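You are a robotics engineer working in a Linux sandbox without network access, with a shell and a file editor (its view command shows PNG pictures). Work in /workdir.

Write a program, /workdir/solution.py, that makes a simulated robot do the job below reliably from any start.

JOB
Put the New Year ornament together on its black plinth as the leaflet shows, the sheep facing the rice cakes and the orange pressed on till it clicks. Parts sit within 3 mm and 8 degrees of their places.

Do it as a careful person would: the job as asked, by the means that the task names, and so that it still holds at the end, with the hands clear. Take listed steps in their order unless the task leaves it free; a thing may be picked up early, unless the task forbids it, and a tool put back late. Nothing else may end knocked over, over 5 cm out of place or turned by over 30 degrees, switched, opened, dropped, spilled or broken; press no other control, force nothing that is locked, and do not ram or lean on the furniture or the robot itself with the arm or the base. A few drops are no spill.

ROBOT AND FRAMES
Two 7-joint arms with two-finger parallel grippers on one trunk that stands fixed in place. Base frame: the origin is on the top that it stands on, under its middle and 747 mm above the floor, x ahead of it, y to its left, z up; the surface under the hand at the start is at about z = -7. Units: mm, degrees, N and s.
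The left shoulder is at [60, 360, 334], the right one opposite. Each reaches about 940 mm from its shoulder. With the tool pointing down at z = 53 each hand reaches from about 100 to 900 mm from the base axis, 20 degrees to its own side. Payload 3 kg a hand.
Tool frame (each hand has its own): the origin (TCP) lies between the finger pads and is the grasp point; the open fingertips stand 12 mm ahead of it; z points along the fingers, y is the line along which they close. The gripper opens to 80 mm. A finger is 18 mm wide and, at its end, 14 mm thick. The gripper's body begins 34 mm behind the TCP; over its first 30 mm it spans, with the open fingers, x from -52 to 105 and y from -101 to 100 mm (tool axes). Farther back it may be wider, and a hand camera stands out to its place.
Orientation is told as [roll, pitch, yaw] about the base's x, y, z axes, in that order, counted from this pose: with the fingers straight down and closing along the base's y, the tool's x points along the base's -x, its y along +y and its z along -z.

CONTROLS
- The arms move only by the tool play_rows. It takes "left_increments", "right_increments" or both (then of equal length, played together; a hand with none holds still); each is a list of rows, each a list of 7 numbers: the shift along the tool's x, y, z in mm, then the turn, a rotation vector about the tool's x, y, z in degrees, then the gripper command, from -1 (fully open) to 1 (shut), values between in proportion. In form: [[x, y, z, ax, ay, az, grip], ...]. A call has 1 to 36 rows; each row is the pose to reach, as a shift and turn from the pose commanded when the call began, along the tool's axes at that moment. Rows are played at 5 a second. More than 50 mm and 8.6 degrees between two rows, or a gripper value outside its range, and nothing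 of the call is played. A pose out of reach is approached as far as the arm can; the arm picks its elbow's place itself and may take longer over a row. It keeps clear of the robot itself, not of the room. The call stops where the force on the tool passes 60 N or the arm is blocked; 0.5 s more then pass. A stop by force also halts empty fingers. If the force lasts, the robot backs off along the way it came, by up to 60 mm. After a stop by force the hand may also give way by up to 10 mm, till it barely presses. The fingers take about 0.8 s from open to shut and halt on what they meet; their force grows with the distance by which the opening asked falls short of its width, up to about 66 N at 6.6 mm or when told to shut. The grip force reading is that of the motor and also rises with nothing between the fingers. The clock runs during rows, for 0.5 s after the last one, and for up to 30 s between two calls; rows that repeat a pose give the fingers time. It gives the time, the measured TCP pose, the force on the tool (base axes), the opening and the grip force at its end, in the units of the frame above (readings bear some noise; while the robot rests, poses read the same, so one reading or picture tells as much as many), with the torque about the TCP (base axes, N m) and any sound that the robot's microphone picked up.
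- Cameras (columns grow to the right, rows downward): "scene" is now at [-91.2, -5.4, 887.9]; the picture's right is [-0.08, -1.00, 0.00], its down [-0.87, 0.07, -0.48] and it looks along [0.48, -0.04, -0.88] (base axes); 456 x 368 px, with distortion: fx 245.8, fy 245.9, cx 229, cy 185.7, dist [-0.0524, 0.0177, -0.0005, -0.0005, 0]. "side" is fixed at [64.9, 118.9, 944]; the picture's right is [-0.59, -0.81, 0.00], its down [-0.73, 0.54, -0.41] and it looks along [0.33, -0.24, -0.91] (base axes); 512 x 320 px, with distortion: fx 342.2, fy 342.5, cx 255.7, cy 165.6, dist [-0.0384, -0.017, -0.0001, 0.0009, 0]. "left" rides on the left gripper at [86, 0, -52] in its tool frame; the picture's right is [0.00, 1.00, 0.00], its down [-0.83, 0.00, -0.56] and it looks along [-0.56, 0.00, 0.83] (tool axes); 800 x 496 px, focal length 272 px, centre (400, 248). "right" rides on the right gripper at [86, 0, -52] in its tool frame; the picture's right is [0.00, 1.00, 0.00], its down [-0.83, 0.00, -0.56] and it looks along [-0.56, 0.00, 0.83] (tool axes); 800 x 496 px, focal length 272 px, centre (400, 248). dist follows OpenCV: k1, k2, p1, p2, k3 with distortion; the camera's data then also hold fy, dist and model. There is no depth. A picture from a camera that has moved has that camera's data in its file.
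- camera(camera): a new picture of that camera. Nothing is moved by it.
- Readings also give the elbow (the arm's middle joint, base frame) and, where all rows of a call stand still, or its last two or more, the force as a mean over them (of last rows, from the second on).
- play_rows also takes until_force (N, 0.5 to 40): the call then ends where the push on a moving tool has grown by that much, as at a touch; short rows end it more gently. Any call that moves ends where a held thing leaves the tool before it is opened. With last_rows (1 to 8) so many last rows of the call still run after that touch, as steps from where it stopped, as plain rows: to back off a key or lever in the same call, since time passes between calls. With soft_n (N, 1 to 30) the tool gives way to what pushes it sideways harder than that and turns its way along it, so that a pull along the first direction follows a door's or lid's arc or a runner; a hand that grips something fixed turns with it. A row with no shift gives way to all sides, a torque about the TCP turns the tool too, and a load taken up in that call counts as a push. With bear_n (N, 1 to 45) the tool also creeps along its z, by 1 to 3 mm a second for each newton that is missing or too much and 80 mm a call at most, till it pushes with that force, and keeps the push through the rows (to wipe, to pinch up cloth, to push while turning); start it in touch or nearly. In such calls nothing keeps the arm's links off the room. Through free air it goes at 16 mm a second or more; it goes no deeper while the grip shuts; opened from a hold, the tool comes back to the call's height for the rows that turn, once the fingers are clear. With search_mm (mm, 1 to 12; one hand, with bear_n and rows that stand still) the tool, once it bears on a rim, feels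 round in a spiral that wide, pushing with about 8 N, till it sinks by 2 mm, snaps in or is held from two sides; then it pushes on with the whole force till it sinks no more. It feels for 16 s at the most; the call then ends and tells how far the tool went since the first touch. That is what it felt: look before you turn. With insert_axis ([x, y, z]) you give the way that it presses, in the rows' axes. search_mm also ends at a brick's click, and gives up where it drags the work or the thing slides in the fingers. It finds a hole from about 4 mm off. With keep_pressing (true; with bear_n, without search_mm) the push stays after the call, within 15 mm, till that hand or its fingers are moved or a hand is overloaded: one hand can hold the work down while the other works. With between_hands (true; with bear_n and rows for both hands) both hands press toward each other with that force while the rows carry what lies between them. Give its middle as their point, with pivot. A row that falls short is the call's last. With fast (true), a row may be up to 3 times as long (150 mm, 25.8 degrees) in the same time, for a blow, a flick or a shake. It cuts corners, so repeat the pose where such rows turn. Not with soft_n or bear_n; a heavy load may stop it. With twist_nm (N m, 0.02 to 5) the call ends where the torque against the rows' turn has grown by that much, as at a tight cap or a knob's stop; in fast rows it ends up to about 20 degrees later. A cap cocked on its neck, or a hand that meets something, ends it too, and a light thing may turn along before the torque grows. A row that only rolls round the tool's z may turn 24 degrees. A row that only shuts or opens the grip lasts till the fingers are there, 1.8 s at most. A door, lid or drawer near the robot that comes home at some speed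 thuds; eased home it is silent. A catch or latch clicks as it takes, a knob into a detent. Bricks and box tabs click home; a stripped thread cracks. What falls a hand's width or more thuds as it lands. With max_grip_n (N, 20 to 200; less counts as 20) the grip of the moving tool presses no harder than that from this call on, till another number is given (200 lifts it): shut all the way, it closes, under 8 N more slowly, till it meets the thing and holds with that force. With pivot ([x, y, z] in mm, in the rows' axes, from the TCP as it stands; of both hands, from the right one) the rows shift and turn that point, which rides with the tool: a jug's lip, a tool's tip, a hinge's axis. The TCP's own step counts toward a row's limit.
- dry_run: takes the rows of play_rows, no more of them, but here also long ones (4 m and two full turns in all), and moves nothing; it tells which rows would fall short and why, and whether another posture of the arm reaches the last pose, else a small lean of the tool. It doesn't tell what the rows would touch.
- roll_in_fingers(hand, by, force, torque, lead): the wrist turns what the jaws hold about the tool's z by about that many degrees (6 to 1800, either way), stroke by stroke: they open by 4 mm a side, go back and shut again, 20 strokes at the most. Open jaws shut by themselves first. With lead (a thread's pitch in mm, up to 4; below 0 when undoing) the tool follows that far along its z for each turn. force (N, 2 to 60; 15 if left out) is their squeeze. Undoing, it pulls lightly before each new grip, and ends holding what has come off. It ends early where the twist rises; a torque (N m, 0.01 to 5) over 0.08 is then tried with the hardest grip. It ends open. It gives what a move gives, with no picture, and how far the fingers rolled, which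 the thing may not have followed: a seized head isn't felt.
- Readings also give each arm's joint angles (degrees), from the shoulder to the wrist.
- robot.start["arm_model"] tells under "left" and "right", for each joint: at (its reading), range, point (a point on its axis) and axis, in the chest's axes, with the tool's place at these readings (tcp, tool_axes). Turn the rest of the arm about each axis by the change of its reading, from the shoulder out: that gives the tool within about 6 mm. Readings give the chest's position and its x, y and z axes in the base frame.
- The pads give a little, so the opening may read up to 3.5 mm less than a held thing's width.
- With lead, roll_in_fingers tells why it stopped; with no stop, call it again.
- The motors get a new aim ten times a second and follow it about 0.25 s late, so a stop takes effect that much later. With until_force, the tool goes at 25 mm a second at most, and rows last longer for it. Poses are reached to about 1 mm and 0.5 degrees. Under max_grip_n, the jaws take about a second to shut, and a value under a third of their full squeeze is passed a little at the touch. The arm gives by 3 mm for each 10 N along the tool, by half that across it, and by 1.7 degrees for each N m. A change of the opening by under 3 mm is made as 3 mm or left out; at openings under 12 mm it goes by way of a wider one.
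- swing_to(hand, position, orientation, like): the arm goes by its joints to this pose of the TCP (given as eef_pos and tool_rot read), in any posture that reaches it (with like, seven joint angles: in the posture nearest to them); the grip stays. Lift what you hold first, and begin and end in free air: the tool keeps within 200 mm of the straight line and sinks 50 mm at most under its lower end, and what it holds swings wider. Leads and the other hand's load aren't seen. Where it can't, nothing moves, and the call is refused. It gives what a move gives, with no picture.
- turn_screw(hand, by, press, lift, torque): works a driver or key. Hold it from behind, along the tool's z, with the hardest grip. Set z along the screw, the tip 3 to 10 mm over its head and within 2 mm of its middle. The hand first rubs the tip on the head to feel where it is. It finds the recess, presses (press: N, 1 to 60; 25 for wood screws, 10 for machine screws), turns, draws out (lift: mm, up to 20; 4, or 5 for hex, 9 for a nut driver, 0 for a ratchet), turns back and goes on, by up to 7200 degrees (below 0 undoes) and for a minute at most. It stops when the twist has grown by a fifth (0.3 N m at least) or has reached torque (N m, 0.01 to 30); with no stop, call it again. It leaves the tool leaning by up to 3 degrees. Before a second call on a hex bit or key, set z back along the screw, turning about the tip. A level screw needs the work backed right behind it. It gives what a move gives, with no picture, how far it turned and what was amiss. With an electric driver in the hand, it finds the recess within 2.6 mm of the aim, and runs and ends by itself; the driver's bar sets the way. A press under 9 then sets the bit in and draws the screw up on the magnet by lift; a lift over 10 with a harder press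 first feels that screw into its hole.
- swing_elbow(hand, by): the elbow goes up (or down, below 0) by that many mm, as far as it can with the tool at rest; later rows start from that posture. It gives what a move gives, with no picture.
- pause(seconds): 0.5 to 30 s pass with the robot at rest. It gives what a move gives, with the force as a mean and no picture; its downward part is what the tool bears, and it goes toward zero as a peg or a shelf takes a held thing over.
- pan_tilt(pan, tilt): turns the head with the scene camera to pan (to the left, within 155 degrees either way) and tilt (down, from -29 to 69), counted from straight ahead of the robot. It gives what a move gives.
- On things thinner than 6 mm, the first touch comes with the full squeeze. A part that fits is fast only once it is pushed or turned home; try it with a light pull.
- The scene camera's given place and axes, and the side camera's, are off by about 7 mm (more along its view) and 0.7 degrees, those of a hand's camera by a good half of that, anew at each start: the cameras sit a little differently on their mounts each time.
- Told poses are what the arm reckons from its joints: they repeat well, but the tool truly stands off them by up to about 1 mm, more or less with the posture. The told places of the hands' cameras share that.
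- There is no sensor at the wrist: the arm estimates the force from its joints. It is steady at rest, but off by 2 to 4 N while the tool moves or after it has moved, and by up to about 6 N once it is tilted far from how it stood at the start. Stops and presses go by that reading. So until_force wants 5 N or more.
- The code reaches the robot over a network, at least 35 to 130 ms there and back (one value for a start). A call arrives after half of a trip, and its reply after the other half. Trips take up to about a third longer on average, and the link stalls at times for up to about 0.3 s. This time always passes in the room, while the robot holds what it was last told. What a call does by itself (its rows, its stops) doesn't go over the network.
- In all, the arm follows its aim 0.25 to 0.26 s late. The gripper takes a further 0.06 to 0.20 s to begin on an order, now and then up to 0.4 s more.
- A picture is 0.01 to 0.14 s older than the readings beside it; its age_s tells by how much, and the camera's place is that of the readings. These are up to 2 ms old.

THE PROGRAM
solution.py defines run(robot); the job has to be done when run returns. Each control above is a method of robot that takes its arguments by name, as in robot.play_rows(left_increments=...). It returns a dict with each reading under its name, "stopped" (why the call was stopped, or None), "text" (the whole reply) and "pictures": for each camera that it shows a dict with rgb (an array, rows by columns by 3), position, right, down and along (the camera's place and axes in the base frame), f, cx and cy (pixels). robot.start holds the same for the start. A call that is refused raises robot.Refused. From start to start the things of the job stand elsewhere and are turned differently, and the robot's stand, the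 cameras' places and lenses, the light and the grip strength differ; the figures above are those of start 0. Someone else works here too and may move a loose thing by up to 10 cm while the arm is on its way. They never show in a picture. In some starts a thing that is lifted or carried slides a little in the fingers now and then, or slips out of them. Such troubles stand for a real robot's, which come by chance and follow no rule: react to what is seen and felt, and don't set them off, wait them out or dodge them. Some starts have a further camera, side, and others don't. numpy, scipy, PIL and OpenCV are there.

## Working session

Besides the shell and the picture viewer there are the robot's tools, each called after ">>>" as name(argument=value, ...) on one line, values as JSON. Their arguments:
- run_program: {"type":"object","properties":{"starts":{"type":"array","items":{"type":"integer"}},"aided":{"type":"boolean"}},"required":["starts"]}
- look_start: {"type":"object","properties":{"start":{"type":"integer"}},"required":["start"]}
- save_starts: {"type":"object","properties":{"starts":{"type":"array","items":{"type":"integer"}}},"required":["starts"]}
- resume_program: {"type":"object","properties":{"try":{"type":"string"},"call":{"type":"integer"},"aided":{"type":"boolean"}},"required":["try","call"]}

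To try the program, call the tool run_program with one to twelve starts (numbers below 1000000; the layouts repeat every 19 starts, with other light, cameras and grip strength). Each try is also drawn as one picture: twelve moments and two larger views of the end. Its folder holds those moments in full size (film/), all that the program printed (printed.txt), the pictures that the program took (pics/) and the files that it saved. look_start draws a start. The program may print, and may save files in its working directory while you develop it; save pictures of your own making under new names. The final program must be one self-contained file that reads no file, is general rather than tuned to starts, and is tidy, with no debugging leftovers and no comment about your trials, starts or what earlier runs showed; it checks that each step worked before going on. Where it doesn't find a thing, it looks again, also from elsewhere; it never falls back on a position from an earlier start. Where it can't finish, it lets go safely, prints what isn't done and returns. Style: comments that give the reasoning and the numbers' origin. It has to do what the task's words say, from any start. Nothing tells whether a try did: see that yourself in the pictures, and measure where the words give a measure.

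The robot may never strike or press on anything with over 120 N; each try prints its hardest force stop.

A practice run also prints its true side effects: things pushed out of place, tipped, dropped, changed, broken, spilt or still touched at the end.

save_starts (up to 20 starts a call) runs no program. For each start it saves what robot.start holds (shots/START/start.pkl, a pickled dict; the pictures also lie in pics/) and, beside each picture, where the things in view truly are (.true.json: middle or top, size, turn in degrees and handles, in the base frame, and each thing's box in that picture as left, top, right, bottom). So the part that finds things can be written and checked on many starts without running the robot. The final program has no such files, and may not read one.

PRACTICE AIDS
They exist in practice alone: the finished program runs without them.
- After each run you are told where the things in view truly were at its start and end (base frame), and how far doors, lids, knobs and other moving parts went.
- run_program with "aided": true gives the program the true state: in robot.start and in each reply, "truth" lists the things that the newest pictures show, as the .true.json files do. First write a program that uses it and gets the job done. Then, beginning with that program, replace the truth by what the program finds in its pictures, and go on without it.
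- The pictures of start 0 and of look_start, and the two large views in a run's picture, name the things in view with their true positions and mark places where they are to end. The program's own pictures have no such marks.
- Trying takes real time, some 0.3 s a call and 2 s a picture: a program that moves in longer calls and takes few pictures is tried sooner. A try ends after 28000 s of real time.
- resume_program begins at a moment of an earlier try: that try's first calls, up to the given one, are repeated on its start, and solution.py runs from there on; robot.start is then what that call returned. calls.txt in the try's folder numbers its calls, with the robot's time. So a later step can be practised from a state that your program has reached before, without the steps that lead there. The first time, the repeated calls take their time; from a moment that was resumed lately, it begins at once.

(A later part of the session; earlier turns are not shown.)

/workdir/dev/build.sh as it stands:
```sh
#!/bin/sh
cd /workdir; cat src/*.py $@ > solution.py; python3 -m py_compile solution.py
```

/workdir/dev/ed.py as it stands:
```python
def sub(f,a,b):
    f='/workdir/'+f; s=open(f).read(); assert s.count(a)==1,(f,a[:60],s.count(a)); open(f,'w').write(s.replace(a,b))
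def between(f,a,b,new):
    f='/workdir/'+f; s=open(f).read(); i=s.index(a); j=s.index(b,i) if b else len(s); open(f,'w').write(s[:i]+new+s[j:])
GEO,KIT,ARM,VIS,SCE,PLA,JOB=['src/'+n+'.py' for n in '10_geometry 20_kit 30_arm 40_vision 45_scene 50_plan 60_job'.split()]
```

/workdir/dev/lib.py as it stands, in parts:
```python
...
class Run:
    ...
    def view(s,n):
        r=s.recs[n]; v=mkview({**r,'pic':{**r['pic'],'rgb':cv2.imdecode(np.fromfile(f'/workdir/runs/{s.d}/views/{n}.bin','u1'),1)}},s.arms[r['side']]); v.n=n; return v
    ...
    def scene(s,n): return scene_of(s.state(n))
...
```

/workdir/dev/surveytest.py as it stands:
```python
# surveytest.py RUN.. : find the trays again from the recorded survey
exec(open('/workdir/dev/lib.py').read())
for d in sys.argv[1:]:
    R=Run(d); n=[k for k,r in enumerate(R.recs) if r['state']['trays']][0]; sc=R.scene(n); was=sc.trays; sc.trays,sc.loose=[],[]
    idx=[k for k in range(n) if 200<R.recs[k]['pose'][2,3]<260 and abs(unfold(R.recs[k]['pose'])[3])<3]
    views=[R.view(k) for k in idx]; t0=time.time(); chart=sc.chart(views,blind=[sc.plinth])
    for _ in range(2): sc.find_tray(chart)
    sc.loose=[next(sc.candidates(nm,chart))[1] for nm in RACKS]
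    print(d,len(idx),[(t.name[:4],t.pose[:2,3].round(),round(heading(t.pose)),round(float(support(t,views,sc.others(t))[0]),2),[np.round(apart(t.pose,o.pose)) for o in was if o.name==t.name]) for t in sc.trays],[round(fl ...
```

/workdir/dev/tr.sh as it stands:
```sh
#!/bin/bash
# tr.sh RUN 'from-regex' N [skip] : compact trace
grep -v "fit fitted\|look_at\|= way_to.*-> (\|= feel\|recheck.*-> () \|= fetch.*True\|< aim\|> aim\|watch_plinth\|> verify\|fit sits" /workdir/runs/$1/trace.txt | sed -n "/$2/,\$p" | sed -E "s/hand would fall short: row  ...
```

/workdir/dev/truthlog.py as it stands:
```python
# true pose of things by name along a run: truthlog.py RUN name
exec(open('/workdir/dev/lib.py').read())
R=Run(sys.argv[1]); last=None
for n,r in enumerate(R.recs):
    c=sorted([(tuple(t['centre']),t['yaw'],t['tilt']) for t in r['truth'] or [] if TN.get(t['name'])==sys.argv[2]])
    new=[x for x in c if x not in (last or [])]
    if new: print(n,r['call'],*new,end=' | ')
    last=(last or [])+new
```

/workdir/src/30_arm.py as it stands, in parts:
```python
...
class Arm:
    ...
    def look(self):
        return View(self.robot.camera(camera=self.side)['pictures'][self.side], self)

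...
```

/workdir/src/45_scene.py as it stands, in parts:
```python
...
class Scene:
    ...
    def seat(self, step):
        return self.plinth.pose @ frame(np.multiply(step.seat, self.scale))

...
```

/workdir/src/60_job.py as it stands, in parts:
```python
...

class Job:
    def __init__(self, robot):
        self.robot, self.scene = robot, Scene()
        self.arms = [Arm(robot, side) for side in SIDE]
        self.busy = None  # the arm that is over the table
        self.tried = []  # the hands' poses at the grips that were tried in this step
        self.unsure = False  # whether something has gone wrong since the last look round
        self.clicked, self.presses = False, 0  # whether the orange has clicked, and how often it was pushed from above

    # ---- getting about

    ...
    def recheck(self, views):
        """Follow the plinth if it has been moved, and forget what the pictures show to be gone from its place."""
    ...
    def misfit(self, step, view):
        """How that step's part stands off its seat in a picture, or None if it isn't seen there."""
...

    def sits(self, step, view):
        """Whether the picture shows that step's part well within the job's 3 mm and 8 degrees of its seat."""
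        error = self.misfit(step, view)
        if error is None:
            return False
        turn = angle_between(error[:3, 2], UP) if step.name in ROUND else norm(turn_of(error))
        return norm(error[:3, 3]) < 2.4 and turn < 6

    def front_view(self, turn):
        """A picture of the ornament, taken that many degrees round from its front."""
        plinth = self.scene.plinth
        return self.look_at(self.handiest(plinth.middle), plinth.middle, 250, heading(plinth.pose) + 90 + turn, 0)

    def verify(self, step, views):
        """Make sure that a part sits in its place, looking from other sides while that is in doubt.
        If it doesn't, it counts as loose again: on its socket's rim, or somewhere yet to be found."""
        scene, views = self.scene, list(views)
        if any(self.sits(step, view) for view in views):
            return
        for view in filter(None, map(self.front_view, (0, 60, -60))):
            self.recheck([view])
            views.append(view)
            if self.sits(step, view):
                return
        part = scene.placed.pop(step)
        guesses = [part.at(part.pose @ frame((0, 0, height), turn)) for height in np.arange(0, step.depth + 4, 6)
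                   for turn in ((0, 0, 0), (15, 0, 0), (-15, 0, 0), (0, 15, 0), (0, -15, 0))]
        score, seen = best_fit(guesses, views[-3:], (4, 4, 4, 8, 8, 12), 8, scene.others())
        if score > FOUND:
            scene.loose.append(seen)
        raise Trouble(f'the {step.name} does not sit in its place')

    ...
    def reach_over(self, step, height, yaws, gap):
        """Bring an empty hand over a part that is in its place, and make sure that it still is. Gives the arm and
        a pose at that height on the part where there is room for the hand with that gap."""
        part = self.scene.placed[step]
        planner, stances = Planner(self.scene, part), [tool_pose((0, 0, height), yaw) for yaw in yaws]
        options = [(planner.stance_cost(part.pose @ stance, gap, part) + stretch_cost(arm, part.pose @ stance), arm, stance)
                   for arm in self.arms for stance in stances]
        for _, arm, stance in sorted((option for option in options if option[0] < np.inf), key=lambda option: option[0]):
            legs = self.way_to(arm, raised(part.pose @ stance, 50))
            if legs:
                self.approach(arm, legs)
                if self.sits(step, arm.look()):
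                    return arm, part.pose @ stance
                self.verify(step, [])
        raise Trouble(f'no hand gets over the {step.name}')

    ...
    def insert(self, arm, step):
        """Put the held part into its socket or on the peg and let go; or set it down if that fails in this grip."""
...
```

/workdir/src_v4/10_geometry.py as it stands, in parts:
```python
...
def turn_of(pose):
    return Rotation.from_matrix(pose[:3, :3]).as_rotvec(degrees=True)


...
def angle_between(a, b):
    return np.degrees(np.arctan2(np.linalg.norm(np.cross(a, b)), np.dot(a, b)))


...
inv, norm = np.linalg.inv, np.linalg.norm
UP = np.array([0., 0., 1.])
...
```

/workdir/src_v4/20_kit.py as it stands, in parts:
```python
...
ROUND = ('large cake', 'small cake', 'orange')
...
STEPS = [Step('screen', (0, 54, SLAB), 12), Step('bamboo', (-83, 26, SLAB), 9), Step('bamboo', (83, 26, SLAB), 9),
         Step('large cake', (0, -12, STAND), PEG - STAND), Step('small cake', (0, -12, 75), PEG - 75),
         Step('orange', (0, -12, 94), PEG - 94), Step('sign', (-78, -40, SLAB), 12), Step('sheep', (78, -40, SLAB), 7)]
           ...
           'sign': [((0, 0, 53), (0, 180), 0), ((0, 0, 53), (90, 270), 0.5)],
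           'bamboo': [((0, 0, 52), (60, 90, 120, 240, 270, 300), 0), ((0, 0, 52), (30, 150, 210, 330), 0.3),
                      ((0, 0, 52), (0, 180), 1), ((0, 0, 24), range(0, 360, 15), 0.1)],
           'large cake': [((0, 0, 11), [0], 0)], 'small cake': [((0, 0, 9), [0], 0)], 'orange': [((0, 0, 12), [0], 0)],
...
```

```bash
cd /workdir && export OMP_NUM_THREADS=1 OPENBLAS_NUM_THREADS=1; python3 dev/truthlog.py 016_start22 bamboo | sed 's/\.0//g'; echo;  W=150 dev/tr.sh 016_start22 'take.*bamboo' 200 | grep -v "settle\|play . [0-9]* .*uf8.*gap 3\|pin_down" | sed -n '1,62p'
```

```text
0 8 ((240, 127, 32), -7, 0) ((300, -310, 38), 163, 0) | 30 127 ((240, 127, 62), -5, 1) | 31 132 ((346, -42, 174), -149, 1) | 32 134 ((346, -42, 85), -149, 1) | 33 136 ((345, -42, 66), -149, 0) | 34 143 ((346, -42, 51), -149, 0) | 38 161 ((300, -311, 67), 163, 1) | 39 170 ((440, -429, 9), -16, 90) | 44 199 ((449, -433, 9), -19, 90) | 50 220 ((448, -433, 39), -20, 90) | 51 226 ((199, 74, 208), -89, 1) | 52 228 ((199, 75, 74), -89, 1) | 53 233 ((200, 75, 32), -89, 0) | 57 251 ((201, 75, 64), -88, 4) | 58 255 ((209, -121, 175), -149, 2) | 59 257 ((209, -121, 87), -149, 2) | 60 259 ((208, -120, 67), -150, 1) | 61 266 ((208, -121, 51), -150, 0) | 
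 116 54 > take bamboo[239.5 127.6 -5.6 0.3 0.6 -5.1] Pick(right [ 71 -30 0 137 0 73 -164.] grip[ 0.6 -1.8 54.8 -120 13 -7.5 0 ] w18.7)
 125 56 play r 2 [ 0 0 0 0 0 0 1.] {} | pos [240.8, 125.3, 48.9] F [-0.3, -1.3, 0.3] gap 17.5 35.7 | 
 127 56 = watch_held right view30 -> 0.65 [ 0.81 -1.74 54.89 -119.78 12.61 -7.67 0 ]
 127 56 > insert right bamboo
 133 57 = bring right ((0, [347.1 -41.2 13.1 29.7 0 0 0 ])) -> [347.1 -41.2 13.1 29.7 0 0 0 ] 
 134 57 = watch_held right view32 -> 0.66 [ 0.8 -2.05 54.94 -119.72 12.53 -7.76 0 ]
 136 58 = watch_held right view33 -> 0.62 [ 0.95 -1.86 54.94 -119.81 12.63 -7.86 0 ]
 136 59 > lower right [347.3 -41.4 13.1 29.7 0 0 0 ] 8.65
 140 59 play r 7 [-3.2 -0.4 11.8 0 0 0 1 ] uf8.0 | pos [345.7, -40.3, 68.1] F [-1.0, -0.7, 2.6] gap 17.3 35.2 | 
 140 59 < lower -> True 
 141 59 play r 2 [ 0 0 0 0 0 0 0.3] {} | pos [345.7, -40.3, 68.0] F [-0.4, 0.1, -1.4] gap 28.3 0.1 | 
 143 60 = sits bamboo view34 -> True 
 143 60 > do bamboo
 143 85 = fetch bamboo[ 299.9 -310.5 -0.2 -0.4 -0.5 164.8] ((0, [ 208.6 -120.7 13 29.8 0 0 0 ])) -> False 
 149 119 > take bamboo[ 299.9 -310.5 -0.2 -0.4 -0.5 164.8] Pick(left [ 46 -30 30 137 0 73 -65.] grip[ 1.2 -0.7 53 60 0 0 0 ] w18.7)
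 159 121 play l 2 [0 0 0 0 0 0 1.] {} | pos [299.1, -309.8, 54.2] F [-1.1, -3.1, 5.0] gap 17.5 34.7 | 
 161 122 = watch_held left view38 -> 0.49 [ 0.83 -0.9 54.44 60.05 -0.44 -0.39 0 ]
 161 122 > put_down left [ 208.6 -120.7 13 29.8 0 0 0 ] [29]
 163 122 play l 4 [ 0.7 -0.5 -142.5 0 0 0 1 ] {} | pos [298.2, -309.3, 221.7] F [-0.4, -2.4, -0.5] gap 0.0 27.5 | the held thing left the tool; the co
 164 122 play l 2 [ 0 0 0 0 0 0 0.3] {} | pos [298.2, -309.5, 221.7] F [-0.4, -2.3, -0.4] gap 28.1 0.0 | 
 164 122 ! bring the bamboo slipped out of the fingers
 164 122 ! put_down the bamboo slipped out of the fingers
 164 122 > look_round
 170 122 = way_to left [ 340.4 -369.5 222.9 0 0 34 0 ] -> None 
 174 122 dry left (row 14: the arm is stretched; short by 16.0 mm and 1.0 degrees; no clear posture reaches the last pose from here; it does with the 
 176 122 dry left (row 9: the arm is stretched; short by 10.0 mm and 1.0 degrees; no clear posture reaches the last pose from here; it does with the t
 176 122 = way_to left [ 340.4 -369.5 323 0 0 34 0 ] -> None 
 179 123 = recheck (view39, view40) -> (sheep[ 320.5 -366.9 -7.7 -0.1 0.1 -2.5]) 
 179 125 = find bamboo map -> (0.55, bamboo[ 449.1 -392.9 10.2 83.1 -34 4 ]) 
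 179 125 = find sheep map -> (0.52, sheep[ 319.4 -387.1 -6.4 0 0.1 -70.8]) 
 179 125 = fetch bamboo[ 449.1 -392.9 10.2 83.1 -34 4 ] ((0, [ 208.6 -120.7 13 29.8 0 0 0 ])) -> False 
 184 162 > take bamboo[ 449.1 -392.9 10.2 83.1 -34 4 ] Pick(right [-24 -30 0 137 0 73 -93.] grip[ 5.1 6 54.5 60 -52 30 0 ] w18.7)
 193 163 play r 2 [ 0 0 0 0 0 0 1.] {} | pos [435.9, -445.9, 18.8] F [-0.4, -1.5, 0.3] gap 17.8 34.9 | 
 194 163 play r 4 [-13.3 -3.3 -26.7 0 0 0 1 ] {} | pos [435.7, -445.8, 49.4] F [-0.9, -1.5, 0.5] gap 0.0 25.2 | the held thing left the tool; the comm
 195 163 play r 2 [ 0 0 0 0 0 0 0.3] {} | pos [435.7, -445.7, 49.3] F [-1.2, -1.7, 0.2] gap 28.1 0.0 | 
 195 163 ! take the bamboo slipped out of the fingers
 195 163 ! fetch the bamboo slipped out of the fingers
 195 163 > look_round
 205 167 = find bamboo map -> (0.61, bamboo[ 462 -398.1 7.6 84.9 -24 -6.7]) 
 205 167 = fetch bamboo[ 462 -398.1 7.6 84.9 -24 -6.7] ((0, [ 208.6 -120.7 13 29.8 0 0 0 ])) -> False 
 209 200 > take bamboo[ 462 -398.1 7.6 84.9 -24 -6.7] Pick(right [-29 -30 0 137 0 73 76.] grip[ 0 4.9 54.9 -90 -45 0 0 ] w20.0)
 218 201 play r 2 [ 0 0 0 0 0 0 1.] {} | pos [441.9, -450.3, 13.8] F [-1.9, -2.8, -0.6] gap 18.4 34.4 | 
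 220 202 = watch_held right view50 -> 0.51 [ 0.29 5.03 55.57 -89.77 -45.41 0.01 0 ]
 220 202 > put_down right [ 208.6 -120.7 13 29.8 0 0 0 ] [30]
 227 202 = bring right [30] -> [200 76 -6.3 89.8 0 0 0 ] 
 228 203 = watch_held right view52 -> 0.51 [ 0.24 5.15 55.41 -89.61 -45.41 0.12 0 ]
 228 203 > lower right [200 76 -6.3 89.8 0 0 0 ] 17.31
 230 203 play r 11 [14.8 0.4 14.9 -0.3 -0.2 0 1 ] uf8.0 | pos [205.8, 75.9, 49.7] F [0.8, 0.9, -1.2] gap 18.2 34.9 | TOUCH 
 230 203 < lower -> True 
 231 203 play r 2 [0 0 0 0 0 0 0.3] {} | pos [205.7, 75.8, 49.6] F [0.8, 1.0, -1.5] gap 29.2 0.0 | 
 239 204 > take bamboo[199.6 75.8 -6.6 0 0 -88.2] Pick(left [ 66 -30 0 137 0 73 -22.] grip[ 0.8 1.4 52.9 0 0 15 0 ] w18.7)
 248 205 play l 2 [ 0 0 0 0 0 0 1.] {} | pos [201.3, 73.0, 48.4] F [0.4, -1.9, 8.7] gap 17.6 35.3 | 
 249 205 MISS left [ 0.9 -0.6 3.1 -0.1 0.1 0 ] [ 58.9 3.2 5.8 161 -13 30.3 -12.4]
 251 206 = watch_held left view57 -> 0.44 [ 1.56 1.66 54.81 0.35 -3.41 14.87 0 ]
 251 206 > insert left bamboo
 256 207 = bring left ((0, [ 208.6 -120.7 13 29.8 0 0 0 ])) -> [ 208.6 -120.7 13 29.8 0 0 0 ] 
 257 208 = watch_held left view59 -> 0.44 [ 1.49 1.96 54.59 0.15 -3.47 14.3 0 ]
 259 209 = watch_held left view60 -> 0.42 [ 1.37 1.99 54.52 0.32 -3.33 14.43 0 ]
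 259 209 > lower left [ 207.2 -120.9 12.8 29.5 0 0 0 ] 8.65
 263 209 play l 6 [-2.6 0.1 11.3 0 -0.2 0.2 1 ] uf8.0 | pos [206.4, -123.3, 66.8] F [0.1, -0.6, 6.6] gap 17.5 35.0 | 
 263 209 < lower -> True 
 264 209 play l 2 [0 0 0 0 0 0 0.3] {} | pos [206.4, -123.3, 65.7] F [-0.6, -1.8, 2.6] gap 28.4 0.1 | 
```

```bash
cd /workdir && export OMP_NUM_THREADS=1 OPENBLAS_NUM_THREADS=1; cat > dev/sitstest.py <<'EOF'
# sitstest.py RUN.. : misfit yaw of bamboo in every view where sits() was called
exec(open('/workdir/dev/lib.py').read())
for d in sys.argv[1:]:
    R=Run(d); tr=open(f'/workdir/runs/{d}/trace.txt').read(); ns=sorted(set(map(int,re.findall(r'= sits bamboo view(\d+)',tr)))); out={1:[],2:[]}
    for n in ns:
        job=Job.__new__(Job); job.scene=R.scene(n); v=R.view(n)
        for k in 1,2:
            if STEPS[k] in job.scene.placed:
                e=job.misfit(STEPS[k],v); out[k].append('None' if e is None else '%.0f/%.0f'%(turn_of(e)[2],angle_between(e[:3,2],UP)))
    print(d,*out[1],'|',*out[2],flush=True)
EOF
python3 dev/sitstest.py 016_start23 013_start2 016_start17 016_start18 016_start19 016_start20 016_start22 014_start11 014_start12 014_start13 014_start14 014_start15 014_start7;  sed 's/array//g' /tmp/st.txt | sed -E 's/^([^ ]+).*\)\] \[/\1 [/' | tr '\n' ';'; cat /tmp/mc1.txt | tail -4
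```

```text
016_start23 0/0 0/1 1/0 1/0 | 7/0 6/0 3/1
013_start2 1/0 0/1 2/1 | -19/0 -21/0
016_start17 1/0 1/0 3/1 | -2/0 -3/1
016_start18 0/0 0/0 1/0 | -2/1 -2/1
016_start19 2/0 None 2/0 | -1/0 -1/0
016_start20 1/0 1/0 2/1 | -2/1 -2/0
016_start22 2/0 None 3/1 | 0/0 0/0
014_start11 -1/0 -0/1 1/1 | 0/0 0/0
014_start12 1/0 -0/0 2/0 | -1/0 -2/0
014_start13 2/0 None 2/0 | 0/0 -1/1
014_start14 0/0 1/1 0/0 | -2/0 -3/1
014_start15 1/0 2/0 3/0 1/0 4/0 | -2/0 1/1 -4/0 0/1
014_start7 1/1 0/1 2/0 | -1/0 0/0
012_start10 [0.67, 0.74] 10;012_start4 [0.67, 0.65] 16;012_start5 [0.64, 0.62] 11;012_start8 [0.64, 0.75] 17;013_start1 [0.62, 0.74] 17;013_start2 [0.7, 0.71] 18;013_start7 [0.55, 0.71] 16;013_start9 [0.7, 0.67] 16;014_start11 [0.7, 0.69] 16;9 L9 plinth [184. -25.] 103 ok 10
10 L15 plinth [311. -14.] -3 ok 10
11 L2 plinth [209. -88.] 165 sheep [ 292. -254.] [she] 122
12 L13 plinth [293. -94.] -145 sheep [ 267. -406.] [she] 121
```

```bash
cd /workdir && export OMP_NUM_THREADS=1 OPENBLAS_NUM_THREADS=1; cat > /tmp/e1.py <<'EOF'
import sys; sys.path.insert(0,'/workdir/dev')
from ed import *
sub(KIT,'''           'bamboo': [((0, 0, 52), (60, 90, 120, 240, 270, 300), 0), ((0, 0, 52), (30, 150, 210, 330), 0.3),
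                      ((0, 0, 52), (0, 180), 1), ((0, 0, 24), range(0, 360, 15), 0.1)],''',
'''           # Its three canes lie still between the pads only with two against one; else they may roll.
           'bamboo': [((0, 0, 52), (60, 120, 240, 300), 0), ((0, 0, 52), (0, 180), 1), ((0, 0, 52), range(30, 360, 60), 1.3),
                      ((0, 0, 24), range(0, 360, 15), 0.1)],''')
between(JOB,'    def sits(self','    def front_view','')
sub(JOB,'''

class Job:''','''

def sits(step, errors):
    """Whether these measures, taken together, put a step's part well within the job's 3 mm and 8 degrees of its seat.
    No socket holds a bamboo's yaw, which a picture tells to about 3 degrees."""
    errors = [(error[:3, 3], turn_of(error)) for error in errors if error is not None]
    shift, turn = np.median(errors, 0) if errors else np.full((2, 3), np.inf)
    return norm(shift) < 2.4 and norm(turn[:2] if step.name in ROUND else turn) < (4.5 if step.name == 'bamboo' else 6)


class Job:''')
between(JOB,'''        scene, views = self.scene, list(views)
        if any(self.sits''','''        part = scene.placed.pop(step)''','''        scene, views, errors = self.scene, list(views), [self.misfit(step, view) for view in views]
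        if sits(step, errors):
            return
        for view in filter(None, map(self.front_view, (0, 60, -60))):
            self.recheck([view])
            views.append(view)
            errors.append(self.misfit(step, view))
            if sits(step, errors):
                return
''')
sub(JOB,"if self.sits(step, arm.look()):","if sits(step, [self.misfit(step, arm.look())]):")
EOF
python3 /tmp/e1.py; grep -n "sits\|misfit" dev/trace.py; sed 's/array//g' /tmp/st.txt | sed -E 's/^([^ ]+).*\)\] \[/\1 [/' | tail -13| tr '\n' ';'; grep -c "sits.*False" runs/01[46]*/trace.txt | tr '\n' ' '
```

```text
71:_wrap(Job, 'recheck'); _wrap(Job, 'bring'); _wrap(Job, 'sits'); _wrap(Job, 'look_at')
85:    if who in ('sits', 'verify', 'fitted'):
012_start10 [0.67, 0.74] 10;012_start4 [0.67, 0.65] 16;012_start5 [0.64, 0.62] 11;012_start8 [0.64, 0.75] 17;013_start1 [0.62, 0.74] 17;013_start2 [0.7, 0.71] 18;013_start7 [0.55, 0.71] 16;013_start9 [0.7, 0.67] 16;014_start11 [0.7, 0.69] 16;014_start12 [0.59, 0.68] 12;runs/014_start11/trace.txt:1 runs/014_start12/trace.txt:0 runs/014_start13/trace.txt:0 runs/014_start14/trace.txt:0 runs/014_start15/trace.txt:3 runs/014_start7/trace.txt:4 runs/016_start16/trace.txt:0 runs/016_start17/trace.txt:0 runs/016_start18/trace.txt:0 runs/016_start19/trace.txt:1 runs/016_start20/trace.txt:0 runs/016_start21/trace.txt:0 runs/016_start22/trace.txt:1 runs/016_start23/trace.txt:1 
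```

```bash
cd /workdir && sed -i "s/_wrap(Job, 'sits');/_wrap(Job, 'misfit');/" dev/trace.py; cat dev/trace.py; sleep 120; sed 's/array//g' /tmp/st.txt | sed -E 's/^([^ ]+).*\)\] \[/\1 [/' | tail -12| tr '\n' ';'; tail -3 /tmp/mc1.txt
```

```text
# ================= development tracing (not part of the final program)
import pickle, time, traceback, os
np.set_printoptions(precision=2, suppress=True, linewidth=200)
_log = open('trace.txt', 'w'); _views = []; _truth = [None]; os.makedirs('views', exist_ok=True); _n = [0]; _t0 = time.process_time(); _depth = [0]
def _p(*a): print('%4d %4.0f' % (_n[0], time.process_time() - _t0), '  ' * _depth[0], *a, file=_log, flush=True)
def _vec(M): return np.r_[M[:3, 3], turn_of(M)]
def _show(x):
    if isinstance(x, Thing): return '%s%s' % (x.name, _vec(x.pose).round(1))
    if isinstance(x, Arm): return x.side
    if isinstance(x, View): return 'view%d' % x.n
    if isinstance(x, Pick): return 'Pick(%s %s grip%s w%.1f)' % (x.arm.side, x.joints.round(), unfold(x.grip.pose).round(1), x.grip.width)
    if isinstance(x, Step): return x.name
    if isinstance(x, np.ndarray): return str((unfold(x) if x.shape == (4, 4) else x).round(1))
    if isinstance(x, (list, tuple)): return '[%d]' % len(x) if len(x) > 5 else '(' + ', '.join(map(_show, x)) + ')'
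    if isinstance(x, (float, np.floating)): return '%.2f' % x
    return str(x)[:60] if not isinstance(x, Map) else 'map'
def _wrap(cls, name, enter=False, after=None):
    f = getattr(cls, name, None)
    if f is None: return
    def g(self, *a, **k):
        if enter: _p('>', name, *map(_show, a))
        _depth[0] += enter
        try: r = f(self, *a, **k)
        except Trouble as e:
            _p('!', name, e); raise
        finally: _depth[0] -= enter
        if not enter or r is not None or after: _p('<' if enter else '=', name, *([] if enter else map(_show, a[:2])), '->', _show(r), after(self, *a) if after else '')
        return r
    setattr(cls, name, g)
class _Robot:
    def __init__(s, r): s.r = r; s.start = r.start; s.Refused = r.Refused
    def __getattr__(s, name):
        def g(**k):
            o = getattr(s.r, name)(**k); _n[0] += 1
            if name == 'camera': _truth[0] = o.get('truth')
            opts = {a: b for a, b in k.items() if 'increments' not in a and a != 'insert_axis'}
            if name == 'play_rows':
                side = 'left' if 'left_increments' in k else 'right'; rows = k[side + '_increments']
                extra = [l for l in o['text'].split('\n') if l and not l.startswith(('time_s', 'left_', 'right_', 'chest', 'head', 'left joints', 'right joints', 'stopped', 'stops so'))]
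                if opts or o['stopped'] or len(rows) <= 2 and not np.any(np.round(rows[-1][:6], 3)) or extra:
                    _p('play', side[0], len(rows), np.round(rows[-1], 1), opts, '| pos', o[side + '_eef_pos'], 'F', o[side + '_force'], 'gap', o[side + '_finger_gap'], o[side + '_grip_force'], '|', (o['stopped'] or '').split('): ')[-1][:45], extra or '')
            elif name == 'dry_run' and 'every row' not in o['text']: _p('dry', o['text'][:200])
            return o
        return g
_init = View.__init__
_play = Arm.play
def _pl(self, poses, **o):
    r = _play(self, poses, **o); w, t = apart(self.pose, poses[-1])
    if not o and (w > 3 or t > 2): _p('MISS', self.side, _vec(inv(poses[-1]) @ self.pose).round(1), self.joints)
    return r
Arm.play = _pl
def _vinit(self, picture, arm):
    _init(self, picture, arm); self.n = len(_views)
    _views.append(dict(side=arm.side, pose=arm.pose.copy(), gap=arm.gap, call=_n[0], held=arm.held and (arm.held.name, arm.held.pose), state=_state(), truth=_truth[0], joints=arm.joints, pic={**picture, 'rgb': None}))
    open('views/%d.bin' % self.n, 'wb').write(cv2.imencode('.png', picture['rgb'])[1].tobytes())
View.__init__ = _vinit
_job = [None]
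def _state():
    j = _job[0]; sc = j.scene; d = lambda t: t and (t.name, t.pose.copy())
    return dict(table=sc.table, scale=sc.scale, leaflet=d(sc.leaflet), plinth=d(sc.plinth), trays=[*map(d, sc.trays)], loose=[*map(d, sc.loose)],
                placed=[*map(d, sc.placed.values())], steps=[STEPS.index(k) for k in sc.placed], mounts={a.side: a.mount_error.copy() for a in j.arms}, busy=j.busy and j.busy.side,
                held={a.side: (d(a.held), a.opening) for a in j.arms})
_jinit = Job.__init__
def _ji(self, robot): _jinit(self, robot); _job[0] = self
Job.__init__ = _ji
_wrap(Job, 'survey', True, lambda j: 'scale %.3f table %.1f ' % (j.scene.scale, j.scene.table) + ' '.join(_show(t) for t in j.scene.others()))
_wrap(Job, 'calibrate', True, lambda j, arm, v: _vec(arm.mount_error))
for _name in 'do', 'take', 'insert', 'search_table', 'look_round', 'press', 'press_from_above', 'put_down', 'lower', 'inspect', 'verify', 'aim', 'finish': _wrap(Job, _name, True)
_wrap(Job, 'recheck'); _wrap(Job, 'bring'); _wrap(Job, 'misfit'); _wrap(Job, 'look_at')
_wrap(Job, 'watch_held', after=lambda j, arm, *a: arm.held and unfold(inv(arm.held.pose)))
_wrap(Job, 'watch_plinth', after=lambda j, *a: _show(j.scene.plinth))
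_wrap(Scene, 'find'); _wrap(Job, 'fetch'); _wrap(Job, 'way_to'); _wrap(Arm, 'feel')
_settle = Scene.pin_down
def _st(self, thing, views, others, *a, **k):
    r = _settle(self, thing, views, others, *a, **k)
    if sys._getframe(1).f_code.co_name in ('take', 'insert', 'find_missing', 'seated'): _p('settle', thing.name, _show(views), '%.2f' % r[0], _vec(inv(thing.pose) @ r[1].pose))
    return r
import sys
Scene.pin_down = _st
_bf = best_fit
def best_fit(guesses, views, *a, **k):
    r = _bf(guesses, views, *a, **k); who = sys._getframe(1).f_code.co_name
    if who in ('sits', 'verify', 'fitted'):
        g = guesses[0].pose; ref = views[0].tool if who == 'fitted' else g
        _p('  fit', who, r[1].name, len(guesses), '%.2f' % r[0], _vec(inv(ref) @ r[1].pose @ inv(ref @ views[0].arm.taken if who == 'fitted' else g) @ ref).round(1))
    return r
_run = run
def run(robot):
    try: (globals().get('dev_run') or _run)(_Robot(robot))
    except Exception: _p(traceback.format_exc()); print(traceback.format_exc()[-600:])
    finally: pickle.dump((_views, _job[0] and _state()), open('views.pkl', 'wb'))
014_start13 [0.65, 0.66] 11;014_start14 [0.69, 0.66] 9;014_start15 [0.44, 0.67] 11;014_start7 [0.6, 0.69] 11;016_start16 [0.52, 0.68] 10;016_start17 [0.65, 0.64] 10;016_start18 [0.53, 0.57] 10;016_start19 [0.65, 0.47] 11;016_start20 [0.55, 0.6] 11;016_start21 [0.6, 0.61] 10;016_start22 [0.53, 0.59] 12;016_start23 [0.64, 0.56] 10;12 L13 plinth [293. -94.] -145 sheep [ 267. -406.] [she] 121
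13 L17 plinth [227. -68.] 113 sheep [ 267. -468.] [she] 98
14 L2 plinth [234. -24.] 165 ok 40
```

```bash
cd /workdir && pkill -f mc.py; dev/build.sh dev/trace.py
```

```text
(no output)
```

>>> run_program(starts=[16,21,24,25,27,28,29], aided=true)

```text
start 16: the program ran to its end; ended at 531 s after 375 calls; force stops 0; side effects: none; picture: runs/019_start16/film.png
truly, at the start (base frame, mm): ornament plinth middle [285.0, 115.0, 41.0], turned 17.0 degrees; large rice cake middle [319.0, 306.0, 9.0], turned -108.0 degrees; small rice cake middle [212.0, -63.0, 7.0], turned -109.0 degrees; gold screen middle [294.0, -154.0, 51.0], turned -109.0 degrees; bamboo decoration middle [418.0, 443.0, 30.0], turned -96.0 degrees; bamboo decoration middle [176.0, -221.0, 30.0], turned 171.0 degrees; greeting sign middle [403.0, 279.0, 28.0], turned -108.0 degrees; clay sheep middle [253.0, -114.0, 17.0], turned -56.0 degrees; wooden orange middle [496.0, 344.0, 4.0], turned -174.0 degrees; ornament leaflet middle [543.0, 74.0, 125.0], turned -107.0 degrees; blue t-shirt middle [570.0, 565.0, 3.0], its own corners (two of the hem, then the upper outer ends) [[692.0, 557.0, 4.0], [675.0, 493.0, 1.0], [580.0, 487.0, 2.0], [619.0, 627.0, 4.0]], the middle of its top edge [690.0, 535.0, 0.0], 27% lying open; rice cake board middle [370.0, 328.0, 3.0], turned -108.0 degrees; yuzu soap middle [764.0, 519.0, 5.0], turned -104.0 degrees
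truly, at the end (base frame, mm): ornament plinth middle [287.0, 115.0, 41.0], turned 17.0 degrees; large rice cake middle [291.0, 105.0, 51.0], turned -107.0 degrees; small rice cake middle [290.0, 105.0, 71.0], turned -104.0 degrees; gold screen middle [272.0, 163.0, 64.0], turned 17.0 degrees; bamboo decoration middle [206.0, 116.0, 48.0], turned 18.0 degrees; bamboo decoration middle [354.0, 162.0, 48.0], turned 16.0 degrees; greeting sign middle [229.0, 59.0, 41.0], turned 17.0 degrees; clay sheep middle [365.0, 101.0, 30.0], turned 17.0 degrees; wooden orange middle [291.0, 105.0, 91.0], turned 148.0 degrees
small cake: it found no way there; nothing moved
The ornament is together.

start 21: the program ran to its end; ended at 515 s after 366 calls; force stops 0; side effects: none; picture: runs/019_start21/film.png
truly, at the start (base frame, mm): ornament plinth middle [288.0, -88.0, 44.0], turned 165.0 degrees; large rice cake middle [312.0, 132.0, 10.0], turned -105.0 degrees; small rice cake middle [262.0, -328.0, 8.0], turned -77.0 degrees; gold screen middle [385.0, -365.0, 55.0], turned -77.0 degrees; bamboo decoration middle [259.0, 258.0, 33.0], turned 109.0 degrees; bamboo decoration middle [445.0, -500.0, 9.0], turned -169.0 degrees; greeting sign middle [402.0, 108.0, 30.0], turned -105.0 degrees; clay sheep middle [292.0, -253.0, 13.0], turned 52.0 degrees; wooden orange middle [342.0, 45.0, 5.0], turned 48.0 degrees; ornament leaflet middle [571.0, -104.0, 126.0], turned -93.0 degrees; rice cake board middle [365.0, 158.0, 5.0], turned -105.0 degrees; blue t-shirt middle [504.0, 406.0, 4.0], its own corners (two of the hem, then the upper outer ends) [[625.0, 423.0, 5.0], [622.0, 357.0, 2.0], [529.0, 332.0, 3.0], [540.0, 477.0, 5.0]], the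 middle of its top edge [628.0, 401.0, 1.0], 27% lying open; gold screen board middle [319.0, -360.0, 5.0], turned -77.0 degrees; yuzu soap middle [703.0, 400.0, 5.0], turned -93.0 degrees
truly, at the end (base frame, mm): ornament plinth middle [290.0, -90.0, 44.0], turned 165.0 degrees; large rice cake middle [293.0, -79.0, 55.0], turned 133.0 degrees; small rice cake middle [293.0, -79.0, 76.0], turned 169.0 degrees; gold screen middle [276.0, -141.0, 69.0], turned 165.0 degrees; bamboo decoration middle [204.0, -94.0, 52.0], turned 163.0 degrees; bamboo decoration middle [361.0, -136.0, 52.0], turned 166.0 degrees; greeting sign middle [374.0, -72.0, 44.0], turned 165.0 degrees; clay sheep middle [229.0, -34.0, 32.0], turned 164.0 degrees; wooden orange middle [293.0, -79.0, 97.0], turned -114.0 degrees
The ornament is together.

start 24: the program ran to its end; ended at 545 s after 393 calls; force stops 0; side effects: none; picture: runs/019_start24/film.png
truly, at the start (base frame, mm): ornament plinth middle [290.0, -69.0, 50.0], turned -36.0 degrees; large rice cake middle [231.0, 174.0, 16.0], turned -75.0 degrees; small rice cake middle [341.0, -281.0, 14.0], turned -73.0 degrees; gold screen middle [467.0, -310.0, 61.0], turned -73.0 degrees; bamboo decoration middle [259.0, 98.0, 38.0], turned -4.0 degrees; bamboo decoration middle [419.0, -360.0, 44.0], turned 95.0 degrees; greeting sign middle [321.0, 198.0, 36.0], turned -75.0 degrees; clay sheep middle [412.0, -305.0, 24.0], turned 22.0 degrees; wooden orange middle [377.0, 302.0, 11.0], turned 81.0 degrees; ornament leaflet middle [545.0, 35.0, 131.0], turned -75.0 degrees; gold screen board middle [401.0, -309.0, 11.0], turned -73.0 degrees; yuzu soap middle [516.0, 538.0, 12.0], turned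 -75.0 degrees; blue t-shirt middle [325.0, 483.0, 10.0], its own corners (two of the hem, then the upper outer ends) [[435.0, 537.0, 10.0], [452.0, 472.0, 7.0], [372.0, 420.0, 8.0], [337.0, 561.0, 10.0]], the middle of its top edge [445.0, 516.0, 6.0], 27% lying open
truly, at the end (base frame, mm): ornament plinth middle [236.0, -33.0, 50.0], turned -37.0 degrees; large rice cake middle [229.0, -43.0, 61.0], turned -120.0 degrees; small rice cake middle [230.0, -43.0, 82.0], turned 52.0 degrees; gold screen middle [268.0, 9.0, 75.0], turned -37.0 degrees; bamboo decoration middle [317.0, -62.0, 58.0], turned -40.0 degrees; bamboo decoration middle [186.0, 36.0, 58.0], turned -36.0 degrees; greeting sign middle [152.0, -19.0, 50.0], turned -37.0 degrees; clay sheep middle [272.0, -108.0, 38.0], turned -37.0 degrees; wooden orange middle [229.0, -43.0, 103.0], turned -36.0 degrees
The ornament is together.

start 25: the program ran to its end; ended at 711 s after 481 calls; force stops 0; side effects: none; picture: runs/019_start25/film.png
truly, at the start (base frame, mm): ornament plinth middle [274.0, -64.0, 46.0], turned -106.0 degrees; large rice cake middle [295.0, 161.0, 13.0], turned -81.0 degrees; small rice cake middle [360.0, -244.0, 11.0], turned -86.0 degrees; gold screen middle [472.0, -298.0, 56.0], turned -86.0 degrees; bamboo decoration middle [255.0, 242.0, 40.0], turned -170.0 degrees; bamboo decoration middle [438.0, -337.0, 40.0], turned 97.0 degrees; greeting sign middle [383.0, 176.0, 32.0], turned -81.0 degrees; clay sheep middle [429.0, -228.0, 21.0], turned -28.0 degrees; wooden orange middle [344.0, 312.0, 8.0], turned 33.0 degrees; ornament leaflet middle [592.0, 2.0, 129.0], turned -79.0 degrees; blue t-shirt middle [414.0, 499.0,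 8.0], its own corners (two of the hem, then the upper outer ends) [[529.0, 541.0, 8.0], [539.0, 475.0, 5.0], [454.0, 431.0, 6.0], [435.0, 576.0, 8.0]], the middle of its top edge [537.0, 519.0, 4.0], 27% lying open; rice cake board middle [330.0, 205.0, 8.0], turned -81.0 degrees; yuzu soap middle [610.0, 534.0, 8.0], turned -81.0 degrees; gold screen board middle [410.0, -283.0, 8.0], turned -86.0 degrees
truly, at the end (base frame, mm): ornament plinth middle [273.0, -64.0, 46.0], turned -106.0 degrees; large rice cake middle [262.0, -61.0, 56.0], turned -98.0 degrees; small rice cake middle [263.0, -62.0, 76.0], turned -102.0 degrees; gold screen middle [323.0, -78.0, 70.0], turned -106.0 degrees; bamboo decoration middle [319.0, 4.0, 53.0], turned -103.0 degrees; bamboo decoration middle [276.0, -146.0, 53.0], turned -106.0 degrees; greeting sign middle [257.0, 16.0, 46.0], turned -106.0 degrees; clay sheep middle [218.0, -122.0, 34.0], turned -106.0 degrees; wooden orange middle [263.0, -61.0, 97.0], turned 89.0 degrees
small cake: the fingers did not get round the small cake
small cake: the fingers did not get round the small cake
small cake: the fingers did not get round the small cake
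sheep: the sheep is not where it was
The ornament is together.

start 27: the program ran to its end; ended at 777 s after 512 calls; force stops 0; side effects: none; picture: runs/019_start27/film.png
truly, at the start (base frame, mm): ornament plinth middle [285.0, 75.0, 42.0], turned -159.0 degrees; large rice cake middle [354.0, 273.0, 10.0], turned -106.0 degrees; small rice cake middle [224.0, -152.0, 8.0], turned -99.0 degrees; gold screen middle [321.0, -231.0, 53.0], turned -99.0 degrees; bamboo decoration middle [433.0, 329.0, 37.0], turned -157.0 degrees; bamboo decoration middle [272.0, -228.0, 37.0], turned 168.0 degrees; greeting sign middle [440.0, 248.0, 29.0], turned -106.0 degrees; clay sheep middle [186.0, -242.0, 18.0], turned 71.0 degrees; wooden orange middle [350.0, 380.0, 10.0], turned 35.0 degrees; ornament leaflet middle [572.0, 70.0, 126.0], turned -104.0 degrees; rice cake board middle [405.0, 297.0, 5.0], turned -106.0 degrees; blue t-shirt middle [603.0, 525.0, 5.0], its own corners (two of the hem, then the upper outer ends) [[725.0, 517.0, 5.0], [708.0, 453.0, 2.0], [613.0, 447.0, 3.0], [652.0, 587.0, 5.0]], the middle of its top edge [724.0, 494.0, 1.0], 27% lying open; gold screen board middle [264.0, -202.0, 5.0], turned -99.0 degrees
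truly, at the end (base frame, mm): ornament plinth middle [212.0, 84.0, 42.0], turned -159.0 degrees; large rice cake middle [208.0, 95.0, 53.0], turned -178.0 degrees; small rice cake middle [208.0, 95.0, 73.0], turned -69.0 degrees; gold screen middle [230.0, 37.0, 66.0], turned -159.0 degrees; bamboo decoration middle [294.0, 88.0, 50.0], turned -159.0 degrees; bamboo decoration middle [147.0, 34.0, 50.0], turned -158.0 degrees; greeting sign middle [267.0, 145.0, 42.0], turned -159.0 degrees; clay sheep middle [133.0, 94.0, 31.0], turned -159.0 degrees; wooden orange middle [208.0, 95.0, 94.0], turned -14.0 degrees
sheep: the sheep would not go in from this grip
sheep: the sheep would not go in from this grip
The ornament is together.

start 28: the program ran to its end; ended at 542 s after 378 calls; force stops 0; side effects: none; picture: runs/019_start28/film.png
truly, at the start (base frame, mm): ornament plinth middle [251.0, -52.0, 47.0], turned 103.0 degrees; large rice cake middle [281.0, 172.0, 13.0], turned -90.0 degrees; small rice cake middle [264.0, -238.0, 12.0], turned -95.0 degrees; gold screen middle [370.0, -312.0, 59.0], turned -95.0 degrees; bamboo decoration middle [345.0, 248.0, 42.0], turned -8.0 degrees; bamboo decoration middle [236.0, -386.0, 36.0], turned -136.0 degrees; greeting sign middle [374.0, 172.0, 34.0], turned -90.0 degrees; clay sheep middle [333.0, -251.0, 22.0], turned -133.0 degrees; wooden orange middle [402.0, 251.0, 14.0], turned 45.0 degrees; ornament leaflet middle [544.0, -40.0, 129.0], turned -90.0 degrees; blue t-shirt middle [453.0, 466.0, 7.0], its own corners (two of the hem, then the upper outer ends) [[573.0, 489.0, 8.0], [572.0, 422.0, 5.0], [481.0, 393.0, 6.0], [485.0, 538.0, 8.0]], the middle of its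 top edge [577.0, 467.0, 4.0], 27% lying open; yuzu soap middle [652.0, 470.0, 9.0], turned -90.0 degrees; rice cake board middle [325.0, 211.0, 8.0], turned -90.0 degrees
truly, at the end (base frame, mm): ornament plinth middle [251.0, -52.0, 47.0], turned 103.0 degrees; large rice cake middle [262.0, -49.0, 59.0], turned 78.0 degrees; small rice cake middle [262.0, -50.0, 79.0], turned 152.0 degrees; gold screen middle [199.0, -64.0, 72.0], turned 103.0 degrees; bamboo decoration middle [207.0, 22.0, 55.0], turned 102.0 degrees; bamboo decoration middle [244.0, -137.0, 55.0], turned 102.0 degrees; greeting sign middle [306.0, -117.0, 47.0], turned 103.0 degrees; clay sheep middle [272.0, 28.0, 36.0], turned 103.0 degrees; wooden orange middle [262.0, -49.0, 101.0], turned 52.0 degrees
The ornament is together.

start 29: the program ran to its end; ended at 602 s after 399 calls; force stops 0; side effects: none; picture: runs/019_start29/film.png
truly, at the start (base frame, mm): ornament plinth middle [225.0, -92.0, 43.0], turned -77.0 degrees; large rice cake middle [249.0, 115.0, 9.0], turned -66.0 degrees; small rice cake middle [299.0, -319.0, 7.0], turned -53.0 degrees; gold screen middle [430.0, -302.0, 55.0], turned -53.0 degrees; bamboo decoration middle [178.0, 89.0, 32.0], turned -77.0 degrees; bamboo decoration middle [442.0, -403.0, 32.0], turned -78.0 degrees; greeting sign middle [336.0, 154.0, 29.0], turned -66.0 degrees; clay sheep middle [369.0, -347.0, 17.0], turned 68.0 degrees; wooden orange middle [187.0, 197.0, 9.0], turned -166.0 degrees; ornament leaflet middle [542.0, -27.0, 124.0], turned -78.0 degrees; gold screen board middle [366.0, -325.0, 3.0], turned -53.0 degrees; yuzu soap middle [535.0, 494.0, 11.0], turned -78.0 degrees; blue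 t-shirt middle [342.0, 447.0, 3.0], its own corners (two of the hem, then the upper outer ends) [[454.0, 496.0, 3.0], [468.0, 431.0, 0.0], [386.0, 382.0, 1.0], [357.0, 524.0, 3.0]], the middle of its top edge [463.0, 475.0, -1.0], 27% lying open
truly, at the end (base frame, mm): ornament plinth middle [225.0, -92.0, 43.0], turned -77.0 degrees; large rice cake middle [213.0, -95.0, 55.0], turned -95.0 degrees; small rice cake middle [213.0, -95.0, 76.0], turned 135.0 degrees; gold screen middle [278.0, -80.0, 69.0], turned -77.0 degrees; bamboo decoration middle [268.0, -167.0, 52.0], turned -78.0 degrees; bamboo decoration middle [233.0, -6.0, 52.0], turned -76.0 degrees; greeting sign middle [169.0, -25.0, 43.0], turned -77.0 degrees; clay sheep middle [203.0, -174.0, 31.0], turned -77.0 degrees; wooden orange middle [213.0, -95.0, 98.0], turned 43.0 degrees
orange: the fingers did not get round the orange
sheep: the sheep is not where it was
The ornament is together.
```

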